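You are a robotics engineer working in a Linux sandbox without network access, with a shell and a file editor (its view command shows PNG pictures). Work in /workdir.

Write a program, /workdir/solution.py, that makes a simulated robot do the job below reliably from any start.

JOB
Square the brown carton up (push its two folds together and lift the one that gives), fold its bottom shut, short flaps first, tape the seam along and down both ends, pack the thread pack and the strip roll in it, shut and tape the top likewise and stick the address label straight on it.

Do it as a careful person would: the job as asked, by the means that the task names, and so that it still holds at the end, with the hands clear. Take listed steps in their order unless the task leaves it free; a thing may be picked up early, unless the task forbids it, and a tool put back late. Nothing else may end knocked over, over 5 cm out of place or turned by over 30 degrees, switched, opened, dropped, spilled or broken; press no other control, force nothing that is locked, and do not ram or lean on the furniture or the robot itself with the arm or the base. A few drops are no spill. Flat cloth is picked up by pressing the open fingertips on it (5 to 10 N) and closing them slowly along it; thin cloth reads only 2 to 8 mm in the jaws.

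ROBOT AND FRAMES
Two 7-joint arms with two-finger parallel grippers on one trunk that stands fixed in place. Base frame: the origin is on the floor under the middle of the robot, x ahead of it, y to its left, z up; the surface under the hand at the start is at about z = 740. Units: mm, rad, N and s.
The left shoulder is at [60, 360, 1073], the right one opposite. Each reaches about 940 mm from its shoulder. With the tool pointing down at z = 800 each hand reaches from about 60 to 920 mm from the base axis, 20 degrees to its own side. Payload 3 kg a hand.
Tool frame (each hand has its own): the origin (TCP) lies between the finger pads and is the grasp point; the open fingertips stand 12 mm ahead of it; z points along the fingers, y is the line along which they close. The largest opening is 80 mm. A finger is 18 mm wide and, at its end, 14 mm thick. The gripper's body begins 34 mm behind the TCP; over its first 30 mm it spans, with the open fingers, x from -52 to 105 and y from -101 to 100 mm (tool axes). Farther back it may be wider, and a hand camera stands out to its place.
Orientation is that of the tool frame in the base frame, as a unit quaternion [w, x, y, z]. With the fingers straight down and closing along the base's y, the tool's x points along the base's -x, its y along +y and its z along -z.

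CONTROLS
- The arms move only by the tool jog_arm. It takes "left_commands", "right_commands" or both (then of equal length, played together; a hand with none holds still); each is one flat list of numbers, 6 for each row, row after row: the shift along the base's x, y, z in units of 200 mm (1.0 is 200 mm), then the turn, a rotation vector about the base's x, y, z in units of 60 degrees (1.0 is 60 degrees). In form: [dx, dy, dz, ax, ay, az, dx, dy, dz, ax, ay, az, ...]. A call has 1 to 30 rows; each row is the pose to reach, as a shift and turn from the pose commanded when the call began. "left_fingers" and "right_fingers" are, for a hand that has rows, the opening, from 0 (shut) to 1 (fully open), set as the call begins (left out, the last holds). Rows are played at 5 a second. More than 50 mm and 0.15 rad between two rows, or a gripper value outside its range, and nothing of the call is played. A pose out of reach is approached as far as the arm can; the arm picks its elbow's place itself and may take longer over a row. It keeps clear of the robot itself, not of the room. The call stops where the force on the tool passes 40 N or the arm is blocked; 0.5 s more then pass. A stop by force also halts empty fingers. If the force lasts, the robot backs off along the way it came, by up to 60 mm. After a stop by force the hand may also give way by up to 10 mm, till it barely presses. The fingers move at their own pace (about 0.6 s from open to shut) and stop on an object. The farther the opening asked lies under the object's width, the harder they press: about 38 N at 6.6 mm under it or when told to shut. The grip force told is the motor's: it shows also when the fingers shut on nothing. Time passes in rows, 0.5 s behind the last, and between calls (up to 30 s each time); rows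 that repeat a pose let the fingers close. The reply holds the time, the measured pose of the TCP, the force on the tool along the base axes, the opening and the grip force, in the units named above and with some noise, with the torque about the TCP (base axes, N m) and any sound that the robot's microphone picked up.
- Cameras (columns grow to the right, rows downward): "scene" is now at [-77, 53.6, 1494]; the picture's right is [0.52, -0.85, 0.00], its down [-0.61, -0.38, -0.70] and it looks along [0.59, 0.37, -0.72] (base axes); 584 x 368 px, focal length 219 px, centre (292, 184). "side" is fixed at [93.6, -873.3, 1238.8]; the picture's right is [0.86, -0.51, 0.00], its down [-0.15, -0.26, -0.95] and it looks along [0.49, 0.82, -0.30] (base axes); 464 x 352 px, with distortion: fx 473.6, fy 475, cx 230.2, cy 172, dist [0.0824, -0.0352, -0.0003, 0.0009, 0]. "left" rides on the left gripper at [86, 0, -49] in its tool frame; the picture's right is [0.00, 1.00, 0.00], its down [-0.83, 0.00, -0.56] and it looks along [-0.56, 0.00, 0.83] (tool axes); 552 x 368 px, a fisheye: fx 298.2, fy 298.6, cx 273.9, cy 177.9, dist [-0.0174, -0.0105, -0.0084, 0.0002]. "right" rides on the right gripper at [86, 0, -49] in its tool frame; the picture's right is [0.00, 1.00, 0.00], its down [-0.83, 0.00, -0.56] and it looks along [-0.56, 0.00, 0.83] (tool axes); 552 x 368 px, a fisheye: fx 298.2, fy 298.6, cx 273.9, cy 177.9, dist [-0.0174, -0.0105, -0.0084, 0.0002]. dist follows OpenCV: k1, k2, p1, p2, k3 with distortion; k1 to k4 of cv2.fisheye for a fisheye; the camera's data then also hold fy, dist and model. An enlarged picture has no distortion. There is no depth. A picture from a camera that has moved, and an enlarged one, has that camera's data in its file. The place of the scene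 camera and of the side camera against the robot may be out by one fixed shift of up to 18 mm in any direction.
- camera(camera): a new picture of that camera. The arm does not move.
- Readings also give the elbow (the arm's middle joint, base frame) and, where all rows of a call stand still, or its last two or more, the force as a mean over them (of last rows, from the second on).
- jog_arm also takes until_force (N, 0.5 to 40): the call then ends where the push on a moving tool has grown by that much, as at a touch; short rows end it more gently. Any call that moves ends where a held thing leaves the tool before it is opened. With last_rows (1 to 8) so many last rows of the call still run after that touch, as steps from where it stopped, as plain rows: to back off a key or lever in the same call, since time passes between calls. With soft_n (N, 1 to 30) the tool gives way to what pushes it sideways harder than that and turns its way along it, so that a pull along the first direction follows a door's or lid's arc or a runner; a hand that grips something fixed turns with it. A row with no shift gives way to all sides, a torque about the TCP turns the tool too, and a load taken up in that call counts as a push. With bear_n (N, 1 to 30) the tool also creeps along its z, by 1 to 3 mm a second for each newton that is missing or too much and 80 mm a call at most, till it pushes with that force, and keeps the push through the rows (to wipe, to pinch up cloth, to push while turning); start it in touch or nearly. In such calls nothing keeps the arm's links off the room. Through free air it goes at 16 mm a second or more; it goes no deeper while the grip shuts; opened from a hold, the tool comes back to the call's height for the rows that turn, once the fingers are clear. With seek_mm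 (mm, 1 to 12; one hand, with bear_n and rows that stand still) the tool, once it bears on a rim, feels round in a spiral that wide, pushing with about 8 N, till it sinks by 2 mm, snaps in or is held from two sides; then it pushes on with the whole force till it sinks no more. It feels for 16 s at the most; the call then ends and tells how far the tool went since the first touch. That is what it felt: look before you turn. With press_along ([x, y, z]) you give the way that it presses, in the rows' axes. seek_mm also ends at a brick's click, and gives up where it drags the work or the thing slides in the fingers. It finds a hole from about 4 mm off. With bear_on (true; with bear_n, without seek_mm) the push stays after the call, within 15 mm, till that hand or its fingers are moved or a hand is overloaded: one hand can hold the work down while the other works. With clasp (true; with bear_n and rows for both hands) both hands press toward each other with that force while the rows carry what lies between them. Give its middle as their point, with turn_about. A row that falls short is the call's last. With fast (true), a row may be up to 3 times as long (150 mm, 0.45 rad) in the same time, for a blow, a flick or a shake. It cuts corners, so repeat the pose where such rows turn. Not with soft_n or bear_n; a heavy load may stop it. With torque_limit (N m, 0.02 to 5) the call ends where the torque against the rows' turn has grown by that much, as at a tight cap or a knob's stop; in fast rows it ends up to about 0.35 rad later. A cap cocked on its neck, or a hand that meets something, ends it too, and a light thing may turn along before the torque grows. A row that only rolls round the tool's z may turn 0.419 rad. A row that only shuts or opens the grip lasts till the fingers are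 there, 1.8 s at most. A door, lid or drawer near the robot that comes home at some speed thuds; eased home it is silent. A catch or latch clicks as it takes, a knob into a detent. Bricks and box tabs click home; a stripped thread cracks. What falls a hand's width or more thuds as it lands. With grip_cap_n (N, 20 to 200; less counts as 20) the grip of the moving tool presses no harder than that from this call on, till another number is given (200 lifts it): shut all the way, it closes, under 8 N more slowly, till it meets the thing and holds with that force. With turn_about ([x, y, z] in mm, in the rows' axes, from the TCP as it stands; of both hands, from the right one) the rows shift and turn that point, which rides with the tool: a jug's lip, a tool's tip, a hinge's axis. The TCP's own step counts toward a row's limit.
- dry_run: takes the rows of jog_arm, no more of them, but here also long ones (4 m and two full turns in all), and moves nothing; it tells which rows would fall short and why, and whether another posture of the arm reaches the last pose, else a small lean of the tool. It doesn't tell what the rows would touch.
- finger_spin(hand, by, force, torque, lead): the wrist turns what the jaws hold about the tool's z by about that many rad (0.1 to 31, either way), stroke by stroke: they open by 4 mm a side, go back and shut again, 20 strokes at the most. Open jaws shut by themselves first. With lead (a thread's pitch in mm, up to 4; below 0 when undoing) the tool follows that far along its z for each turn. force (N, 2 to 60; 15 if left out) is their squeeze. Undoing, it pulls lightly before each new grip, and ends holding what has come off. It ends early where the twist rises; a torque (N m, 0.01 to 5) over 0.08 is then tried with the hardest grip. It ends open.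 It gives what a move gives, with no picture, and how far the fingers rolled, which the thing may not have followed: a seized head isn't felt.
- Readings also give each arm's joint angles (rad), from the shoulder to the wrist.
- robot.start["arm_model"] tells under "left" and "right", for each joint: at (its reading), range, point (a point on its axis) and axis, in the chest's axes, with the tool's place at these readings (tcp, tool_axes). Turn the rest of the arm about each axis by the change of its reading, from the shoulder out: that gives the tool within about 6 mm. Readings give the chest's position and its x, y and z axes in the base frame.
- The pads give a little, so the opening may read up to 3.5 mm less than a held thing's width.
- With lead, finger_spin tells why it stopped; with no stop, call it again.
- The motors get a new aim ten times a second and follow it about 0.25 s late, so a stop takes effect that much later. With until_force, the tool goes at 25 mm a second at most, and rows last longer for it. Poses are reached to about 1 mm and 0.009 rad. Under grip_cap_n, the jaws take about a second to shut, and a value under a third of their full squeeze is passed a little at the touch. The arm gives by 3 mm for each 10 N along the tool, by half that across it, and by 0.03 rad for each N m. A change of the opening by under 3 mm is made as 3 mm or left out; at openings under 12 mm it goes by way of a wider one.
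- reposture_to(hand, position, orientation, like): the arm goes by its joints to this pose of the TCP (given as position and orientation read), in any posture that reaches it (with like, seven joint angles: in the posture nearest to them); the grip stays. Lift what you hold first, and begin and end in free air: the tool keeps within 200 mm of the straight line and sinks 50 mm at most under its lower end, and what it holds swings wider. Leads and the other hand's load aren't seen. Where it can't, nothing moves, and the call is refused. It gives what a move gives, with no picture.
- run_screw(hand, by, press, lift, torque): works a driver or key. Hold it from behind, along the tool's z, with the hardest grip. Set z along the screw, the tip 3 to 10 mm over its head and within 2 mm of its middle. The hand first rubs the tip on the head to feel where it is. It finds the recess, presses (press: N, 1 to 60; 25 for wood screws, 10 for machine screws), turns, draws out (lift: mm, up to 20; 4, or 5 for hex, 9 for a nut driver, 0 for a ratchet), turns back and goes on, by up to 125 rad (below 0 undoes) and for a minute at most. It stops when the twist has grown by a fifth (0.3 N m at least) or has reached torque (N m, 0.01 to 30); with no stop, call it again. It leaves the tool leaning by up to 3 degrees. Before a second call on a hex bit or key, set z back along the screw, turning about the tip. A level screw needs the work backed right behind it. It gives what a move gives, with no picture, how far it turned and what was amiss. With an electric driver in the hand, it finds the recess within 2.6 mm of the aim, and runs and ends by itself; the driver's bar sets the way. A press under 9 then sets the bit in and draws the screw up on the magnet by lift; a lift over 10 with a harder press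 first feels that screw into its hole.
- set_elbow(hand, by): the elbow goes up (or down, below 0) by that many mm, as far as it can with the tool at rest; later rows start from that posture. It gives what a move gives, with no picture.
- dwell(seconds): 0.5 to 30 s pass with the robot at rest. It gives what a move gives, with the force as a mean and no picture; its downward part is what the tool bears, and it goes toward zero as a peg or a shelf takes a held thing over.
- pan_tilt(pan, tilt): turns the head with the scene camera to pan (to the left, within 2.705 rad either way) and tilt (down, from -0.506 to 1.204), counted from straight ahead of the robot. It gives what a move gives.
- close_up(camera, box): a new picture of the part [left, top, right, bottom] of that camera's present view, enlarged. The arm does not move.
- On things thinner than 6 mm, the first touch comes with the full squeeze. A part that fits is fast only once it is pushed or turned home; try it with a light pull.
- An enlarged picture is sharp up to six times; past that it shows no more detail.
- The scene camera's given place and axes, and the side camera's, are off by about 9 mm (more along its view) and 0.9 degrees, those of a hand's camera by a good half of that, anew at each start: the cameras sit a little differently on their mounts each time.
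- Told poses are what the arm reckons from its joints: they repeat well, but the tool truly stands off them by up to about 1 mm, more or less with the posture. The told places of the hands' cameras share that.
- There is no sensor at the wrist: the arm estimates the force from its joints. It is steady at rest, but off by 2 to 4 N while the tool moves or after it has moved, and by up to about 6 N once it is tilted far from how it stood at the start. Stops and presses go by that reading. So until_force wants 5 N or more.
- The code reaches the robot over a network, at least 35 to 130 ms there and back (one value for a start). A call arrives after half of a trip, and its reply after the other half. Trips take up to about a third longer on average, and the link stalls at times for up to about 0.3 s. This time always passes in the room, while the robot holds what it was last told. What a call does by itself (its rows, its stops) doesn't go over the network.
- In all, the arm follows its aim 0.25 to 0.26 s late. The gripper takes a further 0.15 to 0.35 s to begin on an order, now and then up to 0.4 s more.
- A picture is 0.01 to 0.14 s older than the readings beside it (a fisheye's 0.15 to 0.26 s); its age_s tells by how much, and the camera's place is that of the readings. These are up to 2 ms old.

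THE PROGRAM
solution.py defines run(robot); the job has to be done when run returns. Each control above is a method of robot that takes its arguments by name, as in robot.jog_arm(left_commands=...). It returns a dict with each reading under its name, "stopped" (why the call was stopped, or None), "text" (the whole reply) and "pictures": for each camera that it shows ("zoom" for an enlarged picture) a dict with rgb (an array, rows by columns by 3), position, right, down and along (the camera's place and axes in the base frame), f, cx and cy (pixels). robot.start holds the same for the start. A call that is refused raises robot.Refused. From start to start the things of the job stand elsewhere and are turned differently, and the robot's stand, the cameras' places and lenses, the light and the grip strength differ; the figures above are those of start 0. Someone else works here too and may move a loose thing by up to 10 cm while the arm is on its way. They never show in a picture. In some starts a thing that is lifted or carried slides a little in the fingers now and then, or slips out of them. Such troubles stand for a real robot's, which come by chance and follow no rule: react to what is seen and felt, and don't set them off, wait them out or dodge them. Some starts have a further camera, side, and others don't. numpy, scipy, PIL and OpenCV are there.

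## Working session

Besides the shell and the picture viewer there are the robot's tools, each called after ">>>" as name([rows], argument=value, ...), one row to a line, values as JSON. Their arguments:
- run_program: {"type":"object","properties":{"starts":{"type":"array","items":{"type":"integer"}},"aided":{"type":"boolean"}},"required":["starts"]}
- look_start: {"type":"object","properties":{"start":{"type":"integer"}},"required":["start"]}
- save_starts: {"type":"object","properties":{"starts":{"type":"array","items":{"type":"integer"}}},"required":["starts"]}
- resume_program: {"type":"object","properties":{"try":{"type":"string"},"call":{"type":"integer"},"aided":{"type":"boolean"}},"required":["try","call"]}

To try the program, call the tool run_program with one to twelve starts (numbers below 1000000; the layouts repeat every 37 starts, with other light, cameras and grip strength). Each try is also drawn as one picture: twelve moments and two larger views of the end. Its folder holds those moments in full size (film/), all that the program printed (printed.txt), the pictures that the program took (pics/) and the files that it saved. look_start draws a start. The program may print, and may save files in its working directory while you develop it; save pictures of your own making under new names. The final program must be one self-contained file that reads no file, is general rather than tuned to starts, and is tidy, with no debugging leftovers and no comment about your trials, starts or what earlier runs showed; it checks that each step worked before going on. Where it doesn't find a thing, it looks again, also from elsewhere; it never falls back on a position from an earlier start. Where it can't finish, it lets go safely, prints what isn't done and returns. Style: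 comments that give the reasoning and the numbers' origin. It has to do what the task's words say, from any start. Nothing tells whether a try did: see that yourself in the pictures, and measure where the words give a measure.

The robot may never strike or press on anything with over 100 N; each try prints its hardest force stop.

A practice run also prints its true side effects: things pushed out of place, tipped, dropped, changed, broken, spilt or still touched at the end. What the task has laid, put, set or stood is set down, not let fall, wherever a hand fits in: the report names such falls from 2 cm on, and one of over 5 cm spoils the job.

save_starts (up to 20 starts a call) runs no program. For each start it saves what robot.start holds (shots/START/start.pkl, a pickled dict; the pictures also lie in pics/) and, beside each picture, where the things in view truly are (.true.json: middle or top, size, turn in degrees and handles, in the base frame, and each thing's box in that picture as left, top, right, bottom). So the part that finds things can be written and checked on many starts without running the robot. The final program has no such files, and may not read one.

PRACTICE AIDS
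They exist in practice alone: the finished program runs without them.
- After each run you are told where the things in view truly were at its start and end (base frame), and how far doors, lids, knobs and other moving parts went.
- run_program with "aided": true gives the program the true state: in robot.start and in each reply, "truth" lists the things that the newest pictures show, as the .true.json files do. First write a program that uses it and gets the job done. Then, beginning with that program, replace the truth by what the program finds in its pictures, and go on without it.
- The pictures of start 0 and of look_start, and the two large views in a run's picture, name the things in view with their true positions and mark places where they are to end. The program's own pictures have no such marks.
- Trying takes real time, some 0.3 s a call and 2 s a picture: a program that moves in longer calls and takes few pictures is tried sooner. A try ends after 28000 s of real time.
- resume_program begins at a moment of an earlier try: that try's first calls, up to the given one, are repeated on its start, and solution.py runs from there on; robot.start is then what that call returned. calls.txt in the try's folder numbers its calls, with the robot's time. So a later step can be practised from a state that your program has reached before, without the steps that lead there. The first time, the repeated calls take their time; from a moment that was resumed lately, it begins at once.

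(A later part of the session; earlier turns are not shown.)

```bash
cd /workdir && sed -n 1,330p src/f_job.py
```

```text
# ---------------------------------------------------------------- the job

BOTH = (LEFT, RIGHT)
GOODS = (PACK, ROLL)
WIDTH = {PACK: 37, ROLL: 52.4, GUN: 22}     # as the jaws read them
PLAY = 18       # the jaws open this much wider
FINGER_ROOM = block((-24, 24), (-55, 55), (0,))
# The goods are held by their top 14 mm: the hand's body doesn't fit into the carton.
GRIP_HEIGHT = {PACK: 788, ROLL: 788, GUN: 770}


class Job:
    def __init__(self, robot):
        self.arms = Arms(robot)
        self.cameras = {name: Camera() for name in ("scene", *BOTH)}
        self.where = {}         # thing: where it was last seen
        self.held = {}          # hand: thing
        self.bench = None       # the work place
        self.carton = None      # the opened carton's place
        self.wall = None
        self.gun_home = None

    def steps(self):
        return [("draw the flat carton to the work place", self.lay_out),
                ("square the carton up", self.square_up),
                ("stand it bottom up", self.stand_up),
                ("fold the bottom's short flaps", self.fold_bottom_ends),
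                ("fold the bottom's long flaps", self.fold_bottom_sides),
                ("tape the bottom", lambda: self.seal(ON_FLAPS)),
                ("turn the carton upright", self.turn_over),
                ("spread the top's long flaps", self.spread),
                ("pack the thread pack", lambda: self.pack(PACK)),
                ("pack the strip roll", lambda: self.pack(ROLL)),
                ("fold the top shut", self.fold_top),
                ("tape the top", lambda: self.seal(ON_BOTTOM)),
                ("stick the label on", self.label)]

    # ------------------------------------------------------------ finding things

    def view(self, name):
        self.arms.call("dwell", seconds=0.5)        # a picture may be 0.26 s old
        picture = self.arms.call("camera", camera=name)["pictures"][name]
        return View(picture, self.cameras[name], self.arms.opening(name) if name in BOTH else None)

    def lift_clear(self, hands):
        """Up to where a swing passes over all that is on the table."""
        self.arms.rise(hands, 860 if self.carton is None else 975)

    def rest(self, hands=BOTH):
        """Out of the other hand's way, and of the head's view of the table."""
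        self.lift_clear(hands)
        for hand in hands:
            self.arms.hover(hand, vec(400, 360 * dict(SIDES)[hand], 1080))

    def survey(self, things, again=False):
        """Rough places from the head, whose mount may put them 60 mm out; asked again, from the hands too."""
        self.arms.call("pan_tilt", pan=0.1 * again, tilt=0.85)
        self.rest()
        views = [self.view("scene")]
        if again:
            self.arms.move(pair((vec(560, 280, 1180), down())))
            views += [self.view(hand) for hand in BOTH]
        for thing in things:
            middle, reach = ((660, 190), (340, 340)) if thing.hand == LEFT else ((660, -280), (340, 230))
            place, mark = max((search(v, thing.colour, thing.solids, vec(*middle), vec(*reach), thing.yaws)
                               for v in views), key=lambda found: found[1])
            if mark > 0.3:
                self.where[thing] = place
            dbg(self, "survey", thing.name, place, mark)

    def spot(self, thing, reach=130, raised=0):
        """The thing's place in a new picture of its hand, near where it was last seen, or None."""
        view, place = self.view(thing.hand), self.where[thing]
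        solids = [s + raised * Z for s in thing.solids]
        for span in (reach, 20) if reach else ():
            place, mark = search(view, thing.colour, solids, place, span, thing.yaws)
            if mark < 0.25:
                return None
        place, share = fit([view], thing.colour, rigid(solids), place, (20, 20, 10), (10, 6, 4, 4))
        if share < 0.45 and view.camera.mount.any():       # till the mount is known, no outline fits well
            return None
        if thing is FLAT:
            # The slots between the upper layer's flaps, 30 left of the middle, tell which way round it lies.
            slots = [block(np.r_[-105:-55:5, 60:110:5], (y - 6, y - 3, y, y + 3, y + 6), (750,)) for y in (30, -30)]
            light = [sample(view.light, view.pixels(placed(s, place))[None]).reshape(-1, 5) for s in slots]
            depth = [np.mean(rows.max(1) - rows.min(1)) for rows in light]
            place[2] = wrap(place[2] + 180 * (depth[1] > depth[0]) + 45) - 45
        self.where[thing] = place
        return place

    def find(self, thing):
        """Looks at the thing from above till it is seen in the middle of the hand's picture."""
        for attempt in range(6):
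            if thing not in self.where:
                self.survey([thing], again=attempt > 1)
                continue
            guess = self.where[thing]
            self.lift_clear([thing.hand])
            self.arms.hover(thing.hand, vec(min(guess[0] - thing.back, 780), guess[1], thing.look_height))
            self.arms.grip(thing.hand, 80)
            place = self.spot(thing)
            if place is None:
                del self.where[thing]
            elif np.linalg.norm((place - guess)[:2]) < 35:
                return place
        raise Trouble(f"the {thing.name} isn't to be seen")

    def overview(self):
        """Looks over the table from high up. Gives its bare cells, and where its front edge and the wall are."""
        self.lift_clear([LEFT])
        self.arms.hover(LEFT, vec(380, 250, 1230))
        view = self.view(LEFT)
        red, blue, light, seen = view.from_above(
            np.dstack([view.red, view.blue, view.light, view.usable]), CELLS, TABLE).transpose(2, 0, 1)
        xs, ys, seen = CELLS[:, 0, 0], CELLS[0, :, 1], seen > 0.99
        # Shadows on the table are down to -0.45 in light and -0.12 in blue; the floor is darker still.
        bare = seen & (np.abs(red) < 0.12) & (np.abs(blue) < 0.19) & (light > -0.65) & (light < 0.33)
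        floor = (seen & (light < -0.7))[:, np.abs(ys - 100) < 150].mean(1) > 0.6
        # The wall is less blue than the table, and dark at its foot.
        across = np.median((blue + 0.3 * light)[np.abs(xs - 600) < 200], axis=0)
        fall = (across[:-3] - across[3:]) * (ys[:-3] > 480)
        return cv2.medianBlur(np.uint8(bare), 3) > 0, xs[floor & (xs < 400)].max(initial=0), ys[fall.argmax() + 1]

    def calibrate(self, flat):
        """Each hand sees the flat carton from three sides; only the true mounts make all six views agree."""
        views = []
        for hand, side in SIDES:
            self.arms.grip(hand, 80)
            for yaw in (0, -50 * side, -100 * side):
                self.arms.hover(hand, placed(vec(-FLAT.back, 0, FLAT.look_height), (*flat[:2], yaw)), yaw)
                views.append(self.view(hand))
            self.rest([hand])

        def shape(numbers):
            self.cameras[LEFT].mount, self.cameras[RIGHT].mount = numbers[3:9], numbers[9:]
            return rigid(FLAT.solids)(numbers[:3])

        before = np.r_[flat, self.cameras[LEFT].mount, self.cameras[RIGHT].mount]
        numbers, share = fit(views, brown, shape, before, (15, 15, 4, *(5, 5, 10, 0.6, 0.6, 0.6) * 2))
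        shape(numbers if share > 0.6 else before)
        if share > 0.6:
            self.where[FLAT] = numbers[:3]
        return share > 0.6

    def measure(self, top, shape, guess, doubt):
        """Both hands look at the carton from either side, and its place is fitted along with the further
        numbers of shape(place, numbers), which are returned."""
        poses = pair((vec(0, 114, top + 230), down(-90)))
        self.arms.rise(BOTH, top + 130)
        for hand, side in SIDES:
            self.arms.hover(hand, placed(poses[hand][0] + 40 * side * Y, (*self.carton[:2], 0)), -90 * side)
        for attempt in range(2):
            self.arms.move(poses, at=(*self.carton[:2], 25 * attempt), fingers=80)
            views, place = [self.view(hand) for hand in BOTH], self.carton
            if attempt:     # it isn't where it was left
                place, _ = search(views[0], brown, shape((0, 0, 0), guess), place, 120, place[2] + np.arange(-30, 31, 5))
            numbers, share = fit(views, card, lambda n: shape(n[:3], n[3:]), (*place, *guess), (15, 15, 8, *doubt))
            if share > 0.6:
                self.carton = numbers[:3]
                return numbers[3:]
        raise Trouble("the carton doesn't look as it should")

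    def measure_flaps(self, middle, short, long, hidden=False):
        """The angles of the two short and the two long flaps on top, which should be about as given."""
        return self.measure(middle + LONG_HINGE + FLAP, lambda place, flaps: standing(middle, place, flaps),
                            (short, short, long, long), (1, 1, 15, 15) if hidden else (15,) * 4)

    def measure_shut(self, middle):
        self.measure(middle + LONG_HINGE + FLAP, lambda place, _: standing(middle, place, [90] * 4), (), ())

    # ------------------------------------------------------------ picking and placing

    def grip_on(self, thing, place):
        """Where and at which yaw to grip it: of the possible turns, one with room for fingers and hand."""
        if thing is GUN:
            return vec(*place[:2], GRIP_HEIGHT[GUN]), place[2]
        low = footprint(FEEDER, [self.where[LABEL]]) if LABEL in self.where else footprint([], [])
        for other in GOODS:
            if other is not thing and other in self.where:
                low |= footprint(other.solids, [self.where[other]])
        high = CELLS[..., 1] > self.wall
        if self.carton is not None:
            high |= footprint([block((-108, 108), (-135, 135), (0,))], [self.carton])
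        fingers, body = hand_solids(WIDTH[thing] + PLAY)
        low, high = distance(low), distance(high)
        # The pack is gripped 15 off its middle, so that it reaches under the far short flap.
        spots = [placed(vec(-15 * (thing is PACK), 0, GRIP_HEIGHT[thing]), (*place[:2], yaw)).tolist() + [yaw]
                 for yaw in (place[2] + np.arange(-360, 361, 180) if thing is PACK else range(-180, 91, 15))
                 if -185 < yaw < 95]
        x, y, z, yaw = max(spots, key=lambda s: min(low[footprint(fingers, [(*s[:2], s[3])])].min(), 12)
                           + min(high[footprint(body, [(*s[:2], s[3])])].min(), 20) - abs(s[3] + 15) / 40)
        return vec(x, y, z), yaw

    def take(self, thing):
        """Picks it up and holds it 25 over the table. It may be moved while the hand is on its way, so
        the hand looks again just over it, and the jaws must read the right width."""
        arms, hand = self.arms, thing.hand
        for attempt in range(6):
            place = self.find(thing)
            position, yaw = self.grip_on(thing, place)
            arms.hover(hand, position + 190 * Z, yaw)
            arms.go(hand, (position + 55 * Z, None), fingers=WIDTH[thing] + PLAY)
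            seen = self.spot(thing, reach=0)
            if seen is None or np.linalg.norm((seen - place)[:2]) > 4 + attempt:
                continue
            if arms.go(hand, (position, None), step=8, until_force=10):
                continue
            # The goods are light and soft; the gun needs all the grip there is.
            if abs(arms.grip(hand, 0, grip_cap_n=200 if thing is GUN else 20) - WIDTH[thing]) < 3:
                self.held[hand] = thing
                if self.carry(hand, (position + 25 * Z, None), step=8):
                    return place, position, yaw
            arms.grip(hand, 80)
        raise Trouble(f"the {thing.name} can't be picked up")

    def keeps(self, hand, motion):
        """Moves with the held thing. False if it has slipped out."""
        thing = self.held[hand]
        try:
            motion()
        except Trouble:
            if self.arms.grip(hand, 0) > WIDTH[thing] - 6:
                raise
        if self.arms.opening(hand) > WIDTH[thing] - 6:
            return True
        del self.held[hand]
        self.where[thing] = vec(*self.arms.pose(hand)[0][:2], self.where[thing][2])
        return False

    def carry(self, hand, *poses, **options):
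        return self.keeps(hand, lambda: self.arms.go(hand, *poses, **options))

    def carry_over(self, hand, position, yaw):
        return self.keeps(hand, lambda: self.arms.hover(hand, position, yaw))

    def set_down(self, hand):
        """Lowers the held thing onto the table and lets go."""
        arms, thing = self.arms, self.held[hand]
        below = vec(*arms.aim[hand][0][:2], GRIP_HEIGHT[thing])
        if self.carry(hand, (below + 15 * Z, None), step=25):
            arms.go(hand, (below - 2 * Z, None), step=4, until_force=6)
            del self.held[hand]
        arms.grip(hand, WIDTH[thing] + PLAY)
        arms.go(hand, (below + 60 * Z, None), step=20)

    def clear(self, zones):
        """Sets goods that lie in the first of the zones aside, out of all the zones if there is room."""
        moved = False
        for thing in GOODS:
            for _ in range(3):
                if not (footprint(thing.solids, [self.where[thing]]) & zones[0]).any():
                    break
                target = self.free_place(thing, self.overview()[0], zones)
                if target is None:
                    break
                place, position, yaw = self.take(thing)
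                spin = wrap(target[2] + 45, 180) - 45 - yaw
                end = placed(position - vec(*place[:2], 0), (*target[:2], spin))
                if self.carry(LEFT, (position + 190 * Z, None), step=25) and self.carry_over(LEFT, end + 190 * Z, yaw + spin):
                    self.set_down(LEFT)
                    self.where[thing] = vec(*target[:2], wrap(place[2] + spin, 180))
                self.find(thing)
                moved = True
        return moved

    def free_place(self, thing, bare, zones):
        """The nearest bare place out of the zones, with room for the fingers around it."""
        here = self.where[thing]
        taken = ~(bare | (distance(footprint(thing.solids, [here])) < 30)) | footprint(FEEDER, [self.where[LABEL]])
        for other in GOODS:
            if other is not thing:
                taken |= footprint(other.solids + [FINGER_ROOM], [self.where[other]])
        for count in range(len(zones), 0, -1):
            options = []
            for yaw in (0, -45, 45, -90):
                own = footprint(thing.solids, [(*CELLS[20, 20], yaw)])[:41, :41]
                gripped = own | footprint([FINGER_ROOM], [(*CELLS[20, 20], yaw)])[:41, :41]
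                blocked = (cv2.dilate(np.uint8(distance(taken) < 12), np.uint8(gripped))
                           | cv2.dilate(np.uint8(distance(np.any(zones[:count], axis=0)) < 8), np.uint8(own))) > 0
                blocked |= (CELLS[..., 1] > self.wall - 125) | (CELLS[..., 1] < self.bench[1]) | (CELLS[..., 0] > 820)
                cost = np.linalg.norm(CELLS - here[:2], axis=2) + abs(yaw) / 3 + 1e6 * blocked
                if not blocked.all():
                    options.append((cost.min(), (*CELLS[np.unravel_index(cost.argmin(), cost.shape)], yaw)))
            if options:
                return vec(*min(options)[1])
        return None

    # ------------------------------------------------------------ the flat carton

    def lay_out(self):
        """Draws the flat carton to where both hands get all round it, moving goods that are in the way."""
        arms = self.arms
        self.survey((FLAT, PACK, ROLL, GUN, LABEL))
        for hand in BOTH:
            self.view(hand)     # from rest a hand sees mostly table, which gives its camera's tint
        if not any(self.calibrate(self.find(FLAT)) for _ in range(3)):
            raise Trouble("the hands' pictures of the flat carton don't agree")
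        _, edge, self.wall = self.overview()
        dbg(self, "edge", edge, "wall", self.wall)
        # Near enough for both hands to get behind it, and all on the table; squaring leaves it 70 to the right.
        self.bench = vec(max(450, edge + 125), 60, 0)
        goal = self.bench + (0, 45, 0)
        # Where the left hand works low down, and where the carton's flaps would be in the way of picking.
        work = footprint([block((-300, 125), (-300, 310), (0,)), block((-300, 45), (0, 400), (0,)),
                          block((-300, 175), (-300, 180), (0,))], [self.bench])
        gun = self.find(GUN)
        self.rest([RIGHT])
        obstacles = footprint(GUN_BODY, [gun]) | footprint(FEEDER, [self.find(LABEL)])
        for thing in GOODS:
            self.find(thing)
        for _ in range(14):
            flat = self.find(FLAT)
            if np.linalg.norm((flat - goal)[:2]) < 10 and abs(flat[2]) < 3:
                self.clear([work])
                # Taping the far end takes 275 behind the carton's middle, and there stands the leaflet.
                # Nearer than 420, the right arm can't fold up enough to tape the near end.
                behind = self.overview()[0][:, np.abs(CELLS[0, :, 1]) < 60].mean(1) < 0.5
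                leaflet = CELLS[behind & (CELLS[:, 0, 0] > goal[0] + 160), 0, 0].min(initial=1000)
                self.bench[0] = np.clip(leaflet - 275, max(420, edge + 125), goal[0])
                dbg(self, "leaflet", leaflet, self.bench)
                if self.calibrate(flat):
                    return
                continue
            route = drag_route(flat, goal, obstacles)
            if self.clear([distance(footprint(FLAT.solids, along(route))) < 12, work]):
                flat = route[0] = self.find(FLAT)
            # The wrists turn along with it, so at most by 40 degrees a stroke.
            self.drag(route[:3] + [vec(*goal[:2], flat[2] - np.clip(flat[2], -40, 40))])
        raise Trouble("the flat carton doesn't follow the fingers")
```

```bash
cd /workdir && sed -n '331,$p' src/f_job.py; cat dev/mk.py; cat dev/ex.py
```

```text
    def drag(self, route):
        """Both hands press 3 mm into the flat carton, some 10 N each, and draw it along the route."""
        arms, twist = self.arms, route[0][2] + (route[-1][2] - route[0][2]) / 2

        def pressing(place, height):
            poses = pair((vec(0, 70, height), down(-90)))
            return {hand: arms.absolute(pose, (*place[:2], place[2] - twist), None) for hand, pose in poses.items()}

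        for hand, side in SIDES:
            arms.hover(hand, pressing(route[0], 1000)[hand][0] + 80 * side * Y, route[0][2] - twist - 90 * side)
        arms.move(pressing(route[0], 900), pressing(route[0], 780), fingers=50)
        arms.move(pressing(route[0], 759), step=7)
        turning = [route[-2] + (route[-1] - route[-2]) * k for k in (0.25, 0.5, 0.75, 1)]
        arms.move(*(pressing(place, 759) for place in route[1:-1] + turning), step=20, turn=4)
        arms.shift(BOTH, 30 * Z, step=15)
        arms.move({hand: (arms.aim[hand][0] + vec(0, 60 * side, 70), None) for hand, side in SIDES})
        self.rest()
        self.where[FLAT] = route[-1]

    def measure_walls(self, angle):
        return self.measure(887, lambda place, n: tube(place, n[0]), [angle], [15])[0]

    def push_open(self):
        """Pushes the folds together and lifts the right one till the walls stand upright. Let go, they sink
        back more than half way."""
        arms, flat = self.arms, self.where[FLAT]
        self.carton = vec(*placed(70 * Y, flat)[:2], flat[2])

        def between(angle, press, lift=0, lean=None):
            lean = np.interp(angle, (15, 45), (10, 25)) if lean is None else lean
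            return {LEFT: pusher(angle, press, lift + np.interp(angle, (8, 16), (0, 3)), lean), RIGHT: lifter(angle, press, lift)}

        arms.swing(LEFT, between(2, -20, 150)[LEFT], PUSHING, at=self.carton)
        arms.hover(RIGHT, placed(vec(0, -200, 1000), flat), 90)
        arms.move(between(2, -20, 50), at=self.carton, fingers=50)
        arms.move(between(2, -20, 8), at=self.carton, step=15)
        # The arms give by 10.5 each at the 25 N that it takes; the higher the fold, the less is needed.
        arms.move(between(2, -20), between(2, 10.5), at=self.carton, step=4, hold=2)
        dbg(self, "squeeze", arms.force(LEFT), arms.force(RIGHT))
        arms.move(*(between(a, np.interp(a, (8, 14, 22, 45, 90), (10.5, 7, 4, 3, 2)))
                    for a in (3.5, 5, 6.5, 8, 10, 12, 14, 16, 19, *range(22, 91, 4))), at=self.carton, hold=1)
        dbg(self, "up", arms.force(LEFT), arms.force(RIGHT))
        arms.move(*(between(a, np.interp(a, (30, 50), (-4, 0)), lean=25) for a in range(85, 29, -5)), at=self.carton)
        arms.move({hand: (arms.aim[hand][0] + vec(0, 25 * side, 5), None) for hand, side in SIDES}, step=8)

    def square_up(self):
        """Opens the carton, then bends it past square so that it stays."""
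        arms = self.arms
        self.push_open()
        angle = self.measure_walls(35)
        start = self.carton

        def slid(poses, a):
            """The carton slides over to the work place before the right hand begins to bear on it."""
            by = np.interp(a, (angle, 72), (0, self.bench[1] - start[1])) * Y
            return {hand: (position + by, turn) for hand, (position, turn) in poses.items()}

        def press(a):
            return np.interp(a, (22, 45, 90, 100), (3, 2, 1.5, 0))

        def astride(a):
            return bender(a, press(a), np.interp(a, (angle, angle + 7, 75, 90, 105, 125), (0, 2, 1, -6, -5, -1)))

        arms.swing(LEFT, pusher(angle, -25, 150, 25), PUSHING, at=start)
        arms.hover(RIGHT, placed(bender(angle, -32, 160)[0], start), start[2])
        arms.move({LEFT: pusher(angle, -25, 40, 25), RIGHT: bender(angle, -32, 55)}, at=start, fingers=50)
        arms.move({LEFT: pusher(angle, -10, 1.5, 25), RIGHT: bender(angle, -32, 0)}, at=start, step=10)
        arms.move({LEFT: pusher(angle, 2.5, 1.5, 25), RIGHT: bender(angle, 2.5, 0)}, at=start, step=6)
        dbg(self, "astride", arms.force(LEFT), arms.force(RIGHT))
        arms.move(*(slid({LEFT: pusher(a, press(a), 1.5, 25), RIGHT: astride(a)}, a) for a in (*np.arange(angle + 5, 87, 5), 89, 93)),
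                  at=start, step=14, hold=1)
        dbg(self, "square", arms.force(LEFT), arms.force(RIGHT))
        arms.shift([LEFT], 12 * Y, step=3)
        arms.shift([LEFT], vec(0, 18, 5))
        arms.shift([LEFT], vec(0, 30, 200))
        self.carton = vec(*placed((self.bench[1] - start[1]) * Y, start)[:2], start[2])
        furthest = 130      # held there for 30 s, the creases come back to square
        for _ in range(3):
            arms.go(RIGHT, *(astride(a) for a in np.linspace(95, furthest, 9)), at=self.carton, step=13, hold=1)
            arms.call("dwell", seconds=30)
            dbg(self, "bent", arms.force(RIGHT))
            arms.go(RIGHT, *(bender(a, press(a), np.interp(a, (95, 125), (2, -1))) for a in np.linspace(furthest - 4, 95, 8)),
                    at=self.carton, step=13, hold=1)
            arms.shift([RIGHT], vec(0, -30, 50), step=15)
            left = self.measure_walls(90)
            if left > 87.5:
                return
            # Not yet square: the right hand alone presses on the top wall and draws it over again.
            furthest = min(furthest + 90 - left, 138)
            self.rest([LEFT])
            position, turn = bender(90, -5, 0)
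            position = position + vec(0, 140 * -cos(left), 140 * (sin(left) - 1))
            arms.go(RIGHT, (position + 100 * Z, turn), (position + 20 * Z, turn), at=self.carton, fingers=50)
            arms.go(RIGHT, (position - 5 * Z, turn), at=self.carton, step=4, hold=1)
        raise Trouble("the carton doesn't stay square")

    # ------------------------------------------------------------ turning the carton

    def tip(self, half, heights, contact, pitch, opening, like=None):
        """Clasps the carton between the fingertips of both hands, lifts it, tips it away by 90 degrees
        and sets it down at the work place. `heights` are its middle's before, on the way and after;
        `contact` is the fingers' place (x, z) from that middle, and `pitch` their turn at the start."""
        arms, start, end = self.arms, self.carton, self.bench

        def clasp(share, height, squeeze):
            place = start + (end - start) * share
            tipped = rot(Z, place[2]) @ rot(Y, 90 * share)
            turn = rot(Y, pitch) @ rot(X, -80) @ down(90)
            poses = pair((vec(contact[0], half - squeeze, contact[1]) - turn @ vec(9, 0, 12), turn))
            return {hand: (vec(*place[:2], height) + tipped @ p, tipped @ r) for hand, (p, r) in poses.items()}

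        before, lifted, after = heights
        if like:
            for hand, pose in clasp(0, before + 200, -60).items():
                arms.swing(hand, pose, like)
        arms.move(clasp(0, before + 110, -35), fingers=opening)
        arms.move(clasp(0, before, -20), step=25)
        arms.move(clasp(0, before, 8), step=4, hold=2)
        dbg(self, "clasp", arms.force(LEFT), arms.force(RIGHT))
        if arms.force(LEFT)[1] - arms.force(RIGHT)[1] < 12:
            raise Trouble("the carton isn't between the hands")
        arms.move(clasp(0, before + 10, 8), *(clasp(k, lifted, 8) for k in np.linspace(0, 1, 7)), clasp(1, after + 10, 8),
                  step=12, turn=5)
        arms.move(clasp(1, after, 8), step=4, hold=1)
        arms.move(clasp(1, after, -8), step=4)
        arms.move(clasp(1, after, -35), clasp(1, after + 110, -45), step=30)
        self.carton = end.copy()

    def stand_up(self):
        self.tip(HALF_LONG, (TABLE + HALF_WIDE, 893, ON_FLAPS + 2), (0, 25), -45, 70, CLASPING)
        self.carton[2] = 90     # the seam now runs across
        if np.abs(self.measure_flaps(ON_FLAPS, 0, 0)).max() > 20:
            raise Trouble("the carton doesn't stand on its flaps")

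    def turn_over(self):
        self.tip(HALF_WIDE, (ON_FLAPS, 905, TABLE + HALF_LONG), (0, 0), -90, 50, TIPPING)
        self.tip(HALF_WIDE, (TABLE + HALF_LONG, 905, ON_BOTTOM), (-26, 15), -90, 50)
        if np.abs(self.measure_flaps(ON_BOTTOM, 0, 0)).max() > 25:
            raise Trouble("the carton doesn't stand upright")

    # ------------------------------------------------------------ folding

    def fold_bottom_ends(self):
        """The inner finger of each open hand pushes a short flap in and down past shut, so that it stays."""
        arms = self.arms

        def astride(out, up):
            return pair((vec(0, out + 40, ON_FLAPS + 60.5 + up), down()))

        for _ in range(2):
            across = self.carton - (0, 0, 90)
            arms.move(astride(140, 200), astride(130, 40), at=across, fingers=80, step=30)
            arms.move(*(astride(*p) for p in ((95, 38), (82, 33), (82, -26))), at=across, step=5)
            arms.move(*(astride(*p) for p in ((84, -30), (86, -33), (89, -35), (92, -36), (95, -36))), at=across, step=2, hold=10)
            arms.move(astride(82, -15), astride(82, 30), at=across, step=10)
            arms.move(astride(82, 100), at=across)
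            if self.measure_flaps(ON_FLAPS, 90, 0)[:2].min() > 65:
                return
        raise Trouble("the short flaps spring back")

    def fold_bottom_sides(self):
        """Turns the carton by one long flap till the seam points ahead, then folds both long flaps."""
        arms, start = self.arms, self.carton - (0, 0, 90)
        self.rest([LEFT])
        pinch = (vec(71.75, 0, ON_FLAPS + 99.5), down(90))
        arms.go(RIGHT, (pinch[0] + 75 * Z, pinch[1]), at=start, fingers=30)
        arms.go(RIGHT, pinch, at=start, step=15)
        if not 1.5 < arms.grip(RIGHT, 0) < 6:
            raise Trouble("the long flap isn't between the fingers")
        end = self.bench - (0, 0, 90)
        arms.go(RIGHT, *(arms.absolute(pinch, start + (end - start) * k, None) for k in np.arange(1, 10) / 9), hold=1)
        arms.grip(RIGHT, 30)
        arms.shift([RIGHT], 60 * Z, step=20)
        self.carton = self.bench.copy()
        self.measure_flaps(ON_FLAPS, 90, 0, hidden=True)
        for hand, pose in at_long_flaps(ON_FLAPS, 128, 160, 70).items():
            arms.swing(hand, pose, FOLDING, at=self.carton)
        arms.move(at_long_flaps(ON_FLAPS, 38, 60, 70), at=self.carton, fingers=40)
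        arms.move(*(at_long_flaps(ON_FLAPS, *folding(a, np.interp(a, (30, 80), (58, 42))), 70)
                    for a in (0, 20, 40, 55, 70, 80, 88)),
                  at_long_flaps(ON_FLAPS, -42, 8, 70), at=self.carton, step=4, hold=15)
        self.leave_flaps(ON_FLAPS)

    def leave_flaps(self, middle):
        """The long flaps spring back about half way; from there one hand can shut both."""
        self.arms.move(*(at_long_flaps(middle, *p, 70) for p in ((-27, 45), (28, 70), (110, 130))), at=self.carton, step=15)
        if self.measure_flaps(middle, 90, 45, hidden=True)[2:].min() < 28:
            raise Trouble("the long flaps spring back")

    def spread(self):
        """Bends the top's long flaps outward, to make room for the body of the hand that packs."""
        arms = self.arms
        over = spreading(0) + (-4, 0)
        for hand, pose in at_long_flaps(ON_BOTTOM, 100, 200, 45).items():
            arms.swing(hand, pose, FOLDING, at=self.carton)
        arms.move(at_long_flaps(ON_BOTTOM, *(over + (0, 60)), 45), at_long_flaps(ON_BOTTOM, *(over + (0, 25)), 45),
                  at=self.carton, fingers=40)
        arms.move(*(at_long_flaps(ON_BOTTOM, *p, 45) for p in (over, *map(spreading, (0, 10, 20, 30, 45, 60, 75, 90, 100)))),
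                  at=self.carton, step=5, hold=10)
        arms.move(*(at_long_flaps(ON_BOTTOM, *p, 45) for p in (*map(spreading, (90, 75, 60, 45)), (120, 120))),
                  at=self.carton, step=12)
        if self.measure_flaps(ON_BOTTOM, 0, -50)[2:].max() > -35:
            raise Trouble("the long flaps don't stay spread")

    def pack(self, thing):
        """The pack goes in at the far end and the roll at the near end, each with the hand's camera towards
        the other end, where there is room for it. The hand's body stops at the rim, 8 over the floor."""
        arms = self.arms
        (x, y), yaw, inward = ((25, 10), 0, 0) if thing is PACK else ((-44, -10), -180, 12)
        self.rest()
        for _ in range(4):
            _, position, _ = self.take(thing)
            low = GRIP_HEIGHT[thing] + 17
            over = placed(vec(x + inward, y, low + 190), self.carton)
            if not (self.carry(LEFT, (vec(*position[:2], over[2]), None), step=25)
                    and self.carry_over(LEFT, over, yaw + self.carton[2])
                    and self.carry(LEFT, (vec(x + inward, y, low + 48), None), at=self.carton, step=15)):
                continue
            self.carry(LEFT, (vec(x, y, low + 44), None), (vec(x, y, low), None), at=self.carton, step=4, hold=1)
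            dbg(self, "in", arms.force(LEFT))
            self.held.pop(LEFT, None)
            arms.grip(LEFT, WIDTH[thing] + 10)
            arms.go(LEFT, *((vec(x + dx, y, low + dz), None) for dx, dz in ((0, 44), (inward, 50), (inward, 190))),
                    at=self.carton, step=15)
            self.where[thing] = vec(*placed(vec(x + 15 * (thing is PACK), y, 0), self.carton)[:2], self.carton[2])
            arms.grip(LEFT, 80)
            place = self.spot(thing, reach=40, raised=7.5)
            if place is None:
                raise Trouble(f"the {thing.name} doesn't lie on the carton's floor")
            del self.where[thing]
            self.measure_flaps(ON_BOTTOM, 0, -55)
            return
        raise Trouble(f"the {thing.name} keeps slipping out")

    def fold_top(self):
        """The goods keep the short flaps from being bent past shut, so one hand holds them down while the
        other brings the first long flap over them."""
        arms, rim = self.arms, ON_BOTTOM + LONG_HINGE

        def astride(out, up):
            return {LEFT: (vec(out + 40, 0, rim + 10.5 + up), down(-90)), RIGHT: (vec(-out - 40, 0, rim + 10.5 + up), down(90))}

        def fold(hand):
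            arms.swing(hand, at_long_flaps(ON_BOTTOM, 130, 150, 70)[hand], FOLDING, at=self.carton)
            arms.go(hand, *(at_long_flaps(ON_BOTTOM, *p, 70)[hand] for p in ((110, 60), (100, -8), folding(-80) - (0, 8))),
                    at=self.carton, fingers=50, step=15)
            arms.go(hand, *(at_long_flaps(ON_BOTTOM, *folding(a), 70)[hand]
                            for a in (-80, -70, -55, -40, -20, 0, 20, 40, 55, 70, 80)), at=self.carton, step=6, hold=1)

        shut = at_long_flaps(ON_BOTTOM, *(folding(90, 42) - (0, 6)), 70)
        arms.move({LEFT: (vec(170, 114, rim + 200), None), RIGHT: (vec(-170, -114, rim + 200), None)},
                  astride(130, 130), astride(130, 40), at=self.carton, fingers=80)
        arms.move(*(astride(*p) for p in ((95, 38), (82, 33), (82, -13))), at=self.carton, step=5, hold=10)
        arms.move(astride(82, 30), astride(100, 90), at=self.carton, step=12)
        arms.go(RIGHT, (vec(-100, -250, rim + 190), None), at=self.carton)
        arms.go(LEFT, (vec(0, 40, rim + 110), None), (vec(0, 40, rim + 50), None), at=self.carton)
        arms.go(LEFT, (vec(0, 40, rim + 8), None), at=self.carton, step=5, hold=1)
        fold(RIGHT)
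        arms.go(LEFT, (vec(0, 40, rim + 60), None), (vec(0, 220, rim + 200), None), at=self.carton, step=20)
        arms.go(RIGHT, shut[RIGHT], at=self.carton, step=3, hold=1)
        fold(LEFT)
        arms.move(shut, at=self.carton, step=3, hold=25)
        self.leave_flaps(ON_BOTTOM)

    # ------------------------------------------------------------ taping

    def hold_shut(self, top, x):
        """The left hand, open across the seam, presses both long flaps down with about 15 N."""
        self.arms.hover(LEFT, placed(vec(x, 0, top + 120), self.carton), self.carton[2])
        self.arms.go(LEFT, (vec(x, 0, top + 65), None), at=self.carton, fingers=70)
        self.arms.go(LEFT, (vec(x, 0, top + 5), None), at=self.carton, step=5, hold=1)
        dbg(self, "hold", self.arms.force(LEFT))

    def stand_off(self, top):
        self.arms.shift([LEFT], 27 * Z, step=6)
        self.arms.rise([LEFT], top + 100)
        self.arms.hover(LEFT, placed(vec(40, 230, top + 130), self.carton))

    def seal(self, middle):
        arms, top = self.arms, middle + LONG_HINGE + 1.75
        self.rest([RIGHT])
        self.hold_shut(top, -67)
        _, position, yaw = self.take(GUN)
        self.gun_home = self.gun_home or (position, yaw)
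        self.carry(RIGHT, (position + 300 * Z, None), (vec(480, -300, 1070), down()), step=25)
        arms.swing(RIGHT, gun_pose(vec(100, -250, 980), -25), TAPING, at=self.carton)
        self.tape(top)
        self.stand_off(top)
        self.return_gun()
        self.measure_shut(middle)
        if not self.taped(top):
            raise Trouble("the tape doesn't hold the flaps")

    def taped(self, top):
        """Looks from two opposite corners: the seam and both ends must be redder than the card beside them."""
        self.arms.move(pair((vec(0, 150, top + 140), down(-90))), at=self.carton - (0, 0, 58))
        shares = []
        for hand, side in SIDES:
            view = self.view(hand)
            for line in (block(side * np.arange(0, 96, 5), (0,), (top,)),
                         block((side * HALF_LONG,), (0,), top - np.arange(8, 41, 3))):
                middle, *beside = (sample(view.red, view.pixels(placed(line + y * Y, self.carton))[None]) for y in (0, -45, 45))
                shares.append(np.mean(middle - np.mean(beside, axis=0) > 0.05))     # tape adds 0.18, or 0.1 seen aslant
                dbg(self, "tape", (100 * (middle - np.mean(beside, axis=0))).astype(int))
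        self.arms.move(pair((vec(0, 150, top + 200), down(-90))), at=(*self.carton[:2], 0))
        return min(shares) > 0.7

    def tape(self, top):
        """Runs the gun's roller up the far end, along the seam towards the robot and down the near end.
        Each point is (x, height over the top, lean of the gun[, side that is pressed, force])."""
        arms = self.arms
        shift, length = 4.0, ROLLER[0]       # learnt by touch: the ends' offset along x, the roller's reach
        far, on_top, near, end = X, Z, -X, HALF_LONG + 8.5      # the roller is soft: 8.5 from the wall

        def roll(*points, step=5):
            """Gives how far (x, z) the roller stays from the last point: 0 if it presses as asked."""
            arms.go(RIGHT, *(gun_pose(vec(x + shift, 0, top + up), lean, length, *push) for x, up, lean, *push in points),
                    at=self.carton, step=step, turn=3, hold=1)
            position, turn = arms.pose(RIGHT)
            roller = position - turn @ vec(length, ROLLER[1], 0) - placed(vec(points[-1][0] + shift, 0, top + points[-1][1]), self.carton)
            dbg(self, "roll", points[-1][:3], roller, "shift %.1f L %.1f" % (shift, length), arms.force(RIGHT), arms.now["right_torque"][1], arms.opening(RIGHT), arms.heard.count("rip"))
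            return (rot(Z, -self.carton[2]) @ roller)[[0, 2]]

        def lean_on(point):
            nonlocal shift
            for _ in range(7):
                miss = roll(point, step=3)[0]
                shift += miss
                if abs(miss) < 1:
                    return
            raise Trouble("the roller doesn't find the carton's end")

        arms.go(RIGHT, gun_pose(vec(end + 25, 0, top + 60), -20), at=self.carton)
        arms.go(RIGHT, gun_pose(vec(end + 19, 0, top - 52), -20), gun_pose(vec(end + 11, 0, top - 52), -31),
                at=self.carton, step=10, turn=4)
        arms.heard = ""
        lean_on((end, -52, -35, 6 * far))
        shift += 0.5 * roll((end, -28, -35, 6 * far))[0]
        roll((end, -3, -35, 6 * far))
        roll((end + 2, 10, -33), (end - 2, 19, -26), (97, 18, -15), step=3)     # round the edge without a push
        roll((96, 12, -15, 7 * on_top), (80, 12, -15, 7 * on_top), step=3)
        self.stand_off(top)
        for x, lean, force in ((55, 5, 10), (10, 12, 10), (-40, 12, 10), (-70, 25, 9), (-90, 42, 6)):
            miss = roll((x, 12, lean, force * on_top), step=6)[1]
            if lean < 20:
                length += 0.6 * miss
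                shift -= 0.6 * miss * sin(35)
        if "rip" not in arms.heard:
            raise Trouble("no tape comes off the roll")
        # Pressing on the near end would slide the carton away, so the left hand holds it again.
        self.hold_shut(top, 78)
        roll((-101, 12, 45, 6 * on_top), step=3)
        roll((-116, 12, 52), (-124, 4, 60), (-122, -5, 62), step=3)
        shift -= 2
        lean_on((-end, -6, 62, 6 * near))
        shift += 0.5 * roll((-end, -26, 56, 6 * near))[0]
        shift += 0.5 * roll((-end, -52, 49, 5.5 * near))[0]
        for lean in (46, 42, 38, 34, 30):       # tilting brings the blade onto the tape
            roll((-end, -52, lean, 3 * near))
            if "snap" in arms.heard:
                break
        else:
            raise Trouble("the tape doesn't tear off")
        roll((-end - 25, -52, lean))

    def return_gun(self):
        arms, (position, yaw) = self.arms, self.gun_home
        arms.shift([RIGHT], max(0, 1100 - arms.aim[RIGHT][0][2]) * Z)
        arms.go(RIGHT, gun_pose(vec(0, -60, 990), 12), gun_pose(vec(100, -250, 980), -25), at=self.bench)
        arms.hover(RIGHT, vec(480, -300, 1070))
        if self.carry(RIGHT, (position + 300 * Z, down(yaw)), step=25):
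            self.set_down(RIGHT)
        self.where[GUN] = vec(*position[:2], yaw)
        self.rest([RIGHT])

    # ------------------------------------------------------------ the label

    def label(self):
        """The left hand peels the label off by its free end and brings it over the carton; the right hand
        sticks its far end down and then dabs along it. It goes lengthwise beside the seam, as on the leaflet."""
        arms, top = self.arms, ON_BOTTOM + LONG_HINGE + 1.75
        self.rest()
        place = self.find(LABEL)
        skew = np.clip(22 - place[2], 20, 45)       # keeps the arm's posture, and its elbow off the wall
        turn, end = peeling(skew), vec(-48, 0, 815)     # 9 in from the label's free end
        arms.swing(LEFT, (end + (-70, 0, 170), turn), PEELING, at=place)
        arms.go(LEFT, (end + (-70, 0, 110), turn), (end + (-50, 0, 3), turn), at=place, fingers=36, step=20)
        arms.go(LEFT, (end + 3 * Z, turn), (end + 22 * Z, turn), at=place, step=6, hold=1)
        dbg(self, "label grip", arms.grip(LEFT, 0, grip_cap_n=200))
        arms.go(LEFT, *((end + (-back, 0, up), turn) for back, up in ((10, 40), (25, 70), (40, 110), (60, 200))), at=place, step=10)
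        self.view(LEFT)
        far = vec(57, 30, top)
        arms.go(LEFT, (far + (-75, 100, 150), turn), (far + (-75, 0, 110), turn), at=self.carton, hold=2)
        arms.go(LEFT, *((far + (x, 0, z), turn) for x, z in ((-76, 85), (-87, 68), (-96, 48), (-103, 27))), at=self.carton, step=5, hold=1)
        self.view(LEFT)
        arms.go(RIGHT, (far + (40, -180, 130), down(90)), (far + (-15, 0, 60), down(180)), (far + (-15, 0, 25), None),
                at=self.carton, fingers=0)
        arms.go(RIGHT, (far + (-15, 0, 8), None), at=self.carton, step=3, hold=2)
        arms.go(LEFT, (far + (-102, 0, 29), None), at=self.carton, fingers=14, hold=3)
        arms.go(LEFT, (far + (-115, 0, 32), None), (far + (-140, 0, 40), None), at=self.carton, step=3)
        arms.go(LEFT, (far + (-130, 0, 80), None), at=self.carton)
        arms.hover(LEFT, vec(400, 360, 1080))
        for x, y in ((-40, 0), (-70, 0), (-100, 0), (-100, 22), (-57, 22), (-14, 22), (-14, -22), (-57, -22), (-100, -22)):
            arms.shift([RIGHT], 20 * Z, step=10)
            arms.go(RIGHT, (far + (x, y, 28), None), (far + (x, y, 17), None), at=self.carton, step=15)
            arms.go(RIGHT, (far + (x, y, 8), None), at=self.carton, step=3, hold=2)
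        arms.shift([RIGHT], 20 * Z, step=10)
        arms.go(RIGHT, (far + (0, -140, 150), down(90)), at=self.carton)
        self.measure_shut(ON_BOTTOM)
        self.rest()

    def let_go(self):
        pass

# usage: mk.py [final] | mk.py until [run step]
import sys,glob,pickle,os
src=''.join(open(f).read() for f in sorted(glob.glob('/workdir/src/*.py')))
if sys.argv[1]=='final':
    src=''.join(l for l in src.splitlines(True) if 'dbg(' not in l)
else:
    res=None
    if len(sys.argv)>2:
        res=glob.glob('/workdir/runs/%s*/state_%s.pkl'%(sys.argv[2],sys.argv[3]))[0]; print(res,'call',pickle.load(open(res,'rb'))[3])
    src+='\nRESUME=%r; UNTIL=%s; LETGO=%s; QUIET=False\n'%(res,sys.argv[1],bool(os.environ.get('LETGO')))+open('/workdir/dev/hook.py').read()
open('/workdir/solution.py','w').write(src); compile(src,'solution.py','exec')
# ex.py RUN STEP < body : build an experiment; body defines exp(job, arms)
import sys,glob,os
os.system('python3 /workdir/dev/mk.py 12 %s %s'%(sys.argv[1],sys.argv[2]))
s=open('/workdir/solution.py').read()
s=s.replace("    for i, (what, step) in enumerate(job.steps()):\n        if i < first","    if CALL: A = pickle.load(open(RESUME.rsplit('/', 1)[0] + '/aims.pkl', 'rb')); job.arms.aim = A[max(n for n in A if n <= CALL)]; DEV['n'] = CALL\n    return exp(job, job.arms)\n    for i, (what, step) in enumerate(job.steps()):\n        if i < first")
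s+='''
CALL='''+(sys.argv[3] if len(sys.argv)>3 else '0')+'''
def tr(job,*a):
    job.arms.call("camera",camera="scene"); dbg(job,*a,*["%s%s F%s"%(h[0],job.arms.pose(h)[0],job.arms.force(h)) for h in BOTH])
'''+sys.stdin.read()
open('/workdir/solution.py','w').write(s); compile(s,'s','exec')
```

```bash
cd /workdir && cat dev/hook.py; cat dev/p.sh; cat dev/ed.py; ls runs | tail -5; sh dev/p.sh . 200 | tail -50
```

```text
# ================= dev hook =================
import pickle, json, sys, time
np.set_printoptions(precision=1, suppress=True, linewidth=200)
_call = Arms.call
DEV = {"n": 0, "ey": 0, "F": 0}
def _logged(self, name, **k):
    try: r = _call(self, name, **k); DEV["n"] += 1
    except self.robot.Refused as e: print('  REFUSED after #%d' % DEV['n'], name, k.get('hand'), k.get('position'), e); raise
    DEV["ey"] = max(DEV["ey"], self.now["left_elbow"][1])
    with open("log.jsonl", "a") as f:
        f.write(json.dumps({"n": DEV["n"], "name": name, "args": k, "r": {a: b for a, b in r.items() if a not in ("pictures", "arm_model")}}, default=lambda o: np.asarray(o).tolist()) + "\n")
    keep = [l for l in r["text"].split("\n") if not l.startswith(("clock", "left_", "right_", "chest", "head pan", "left joints", "right joints", "stops so far", "hardest", "taken", "heard: rip")) and "f, cx and cy" not in l]
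    keep = [l for l in keep if "as much as was asked" not in l]
    if name == "reposture_to" and np.abs(np.subtract(k["like"], r[k["hand"] + "_joint angles"])).max() > 0.25: print("  #%d POSTURE" % DEV["n"], k["hand"], np.round(k["like"], 2).tolist(), r[k["hand"] + "_joint angles"])
    if keep: print("  #%d" % DEV["n"], name, " | ".join(keep)[:220])
    if self.now["left_elbow"][1] > 402 and name != "camera": print("  #%d ELBOW" % DEV["n"], self.now["left_elbow"], self.now["left_position"])
    return r
Arms.call = _logged
def _keep_aims(name):
    old = getattr(Arms, name)
    def new(self, *a, **k):
        try: return old(self, *a, **k)
        finally: DEV.setdefault("aims", {})[DEV["n"]] = dict(self.aim); pickle.dump(DEV["aims"], open("aims.pkl", "wb"))
    setattr(Arms, name, new)
_keep_aims("move"); _keep_aims("swing")
def _truth(job): return {t["name"]: t for t in job.arms.now.get("truth", [])}
def dbg(job, tag, *a):
    T = _truth(job); c = T.get("brown carton")
    o = " C %s y%s t%s" % (c["centre"], c["yaw"], c["tilt"]) if c else ""
    o += " " + " ".join("%s:%d" % ("".join(w[0] for w in n.split()[2:]), t["now"]) for n, t in sorted(T.items()) if "now" in t)
    if tag in ("survey", "tape"): o = ""
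    if tag in ("roll", "hold"): o = o.split(" bbf")[0]
    print("  #%d" % DEV["n"], tag, *a, "||" + o if T else "")
def _wrap(name, f):
    old = getattr(Job, name)
    def new(self, *a, **k):
        r = old(self, *a, **k); f(self, r, *a, **k); return r
    setattr(Job, name, new)
_fit = fit
def fit(views, colour, shape, guess, doubt, *a, **k):
    r = _fit(views, colour, shape, guess, doubt, *a, **k); DEV["fit"] = r
    ims = []
    for v in views:
        im = np.clip(v.data["rgb"] * 1.4, 0, 255).astype(np.uint8); S = shape(r[0]); w, n = outline(v, S)
        for u, vv in v.pixels(w @ np.vstack(S)):
            if 0 <= u < im.shape[1] - 1 and 0 <= vv < im.shape[0] - 1: im[int(round(vv)), int(round(u))] = (0, 255, 0)
        ims.append(im)
    cv2.imwrite("fit_%03d.png" % DEV["n"], np.hstack(ims)[..., ::-1])
    return r
def _spot(job, r, thing, *a, **k):
    t = _truth(job).get({"carton": "brown carton", "tape gun": "red tape gun"}.get(thing.name, thing.name)); e = ""
    if t and r is not None:
        c = vec(*t["centre"][:2]); y = t["yaw"]
        if thing is FLAT: c = c + 70 * vec(cos(y), sin(y))
        if thing is GUN: c = vec(*t["handles"][0][:2]) + 56 * vec(cos(y), sin(y))
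        e = "err %s" % vec(*(r[:2] - c), wrap(r[2] - y, 90) if thing is not ROLL else 0)
    print("  #%d spot" % DEV["n"], thing.name, r, "share %.2f" % DEV.get("fit", (0, 0))[1], e)
_wrap("spot", _spot)
for _n in ("measure", "calibrate"):
    _wrap(_n, lambda job, r, *a, _n=_n, **k: dbg(job, _n, DEV["fit"][0], "share %.2f" % DEV["fit"][1]))
def run(robot):
    job = Job(robot); first = 0
    job.arms.now.setdefault("arm_model", pickle.load(open("/workdir/shots/0/start.pkl", "rb"))["arm_model"])
    if RESUME:
        first, state, aim, DEV["n"] = pickle.load(open(RESUME, "rb"))
        for c, (t, m) in state.pop("cams").items(): job.cameras[c].tint, job.cameras[c].mount = t, m
        things = {t.name: t for t in (FLAT, PACK, ROLL, GUN, LABEL)}
        state["where"] = {things[k]: v for k, v in state["where"].items()}
        state["held"] = {h: things[k] for h, k in state["held"].items()}
        job.__dict__.update(state); job.arms.aim = aim
    for i, (what, step) in enumerate(job.steps()):
        if i < first: continue
        if i > UNTIL: break
        state = {k: v for k, v in job.__dict__.items() if k not in ("arms", "cameras", "where", "held")}
        state["cams"] = {c: (v.tint, v.mount) for c, v in job.cameras.items()}
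        state["where"] = {k.name: v for k, v in job.where.items()}
        state["held"] = {h: k.name for h, k in job.held.items()}
        pickle.dump((i, state, job.arms.aim, DEV["n"]), open("state_%d.pkl" % i, "wb"))
        print("STEP", i, what, "@", DEV["n"], "t=%.0f" % job.arms.now["clock"], "ey %.0f" % DEV["ey"]); DEV["ey"] = 0
        try:
            step()
        except (Trouble, robot.Refused) as e:
            import traceback; traceback.print_exc(limit=-4, file=sys.stdout)
            print("FAILED", what, e, "@", DEV["n"])
            if LETGO: job.let_go()
            break
    print(" " * 3000 if QUIET else "", "END @", DEV["n"], "ey %.0f" % DEV["ey"])
cd /workdir; for R in $(ls -d runs/* | grep "$(ls runs | tail -1 | cut -c1-4)"); do echo "== $R"; grep -v "^  *\^\|^  *~" $R/printed.txt | grep -E "${1:-.}" | cut -c1-${2:-230}; done
def sub(p,*prs):
    p='/workdir/src/'+p; s=open(p).read()
    for a,b in zip(prs[::2],prs[1::2]):
        assert s.count(a)==1,(a,s.count(a)); s=s.replace(a,b)
    open(p,'w').write(s)
def between(p,a,b,new):
    p='/workdir/src/'+p; s=open(p).read(); assert s.count(a)==1,(a,s.count(a)); i=s.index(a); j=s.index(b,i+1) if b else len(s)
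    open(p,'w').write(s[:i]+new+s[j:])
067_start15
068_start15
069_start15
070_start15
071_start15
== runs/071_start15
  #467 hold [-3.3  1.6 20.8] || C [433.0, 131.0, 787.0] y2.0 t90
  #471 spot tape gun [ 696.  -389.3   -5. ] share 0.99 err [0.3 0.6 1. ]
  #475 spot tape gun [ 697.9 -388.9   -5.1] share 0.96 err [2.2 0.9 0.9]
131.0 -52 -15 [0.2 0.5 1. ] [-0.1 -2.8 -3.9] 0.04 
122.0 -52 -15 [-0.2  0.1  0.6] [ 0.7 -2.3 -4.8] 0.02 
112.0 -52 -15 [-0.9  0.8  1.7] [ 6.1 -1.  -3.7] -0.75 heard: rip
122.0 -52 -20 [ 0.6  0.2 -0. ] [ 0.6 -2.4 -4.2] 0.03 
112.0 -52 -20 [-0.8  0.1  1.9] [ 5.3 -2.5 -3.6] -0.64 
122.0 -52 -25 [-0.2  0.7  0.4] [-0.3 -1.4 -4.1] -0.01 
112.0 -52 -25 [-0.7 -0.1  1.9] [ 6.1 -1.6 -4.9] -0.53 
122.0 -52 -30 [ 0.6  0.4 -0.3] [-0.8 -2.1 -2.7] -0.11 
112.0 -52 -30 [-0.3 -0.3  1.8] [ 6.7 -2.9 -3.9] -0.8 
  #500 jog_arm heard: snap, rip
112.0 -40 -30 [-0.6 -0.5  1. ] [ 6.2 -2.3 -5. ] -1.03 heard: snap, rip
112.0 -28 -30 [-0.7 -0.5  2. ] [ 5.9 -2.4 -5. ] -0.94 heard: rip
112.0 -15 -30 [-0.7 -0.8  2.2] [ 6.7 -2.3 -4.1] -0.67 heard: rip
112.0 -3 -30 [-0.7 -1.1  1.5] [ 5.7 -2.5 -4.8] -0.65 
114.0 10 -28 [-0.  -0.3  0.5] [ 1.1 -2.9 -4.7] 0.03 
110.0 19 -23 [-0.   0.1  0.2] [-0.5 -3.2 -3.8] 0.13 
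92 18 -15 [-1.2 -0.1  0.9] [ 0.7 -2.9 -4.2] 0.07 
89 12 -15 [1.6 0.8 1.5] [ 1.5 -2.9  4.8] 0.44 heard: rip
75 12 -15 [1.2 1.3 1.6] [ 3.  -2.4  5.2] 0.43 heard: rip
```

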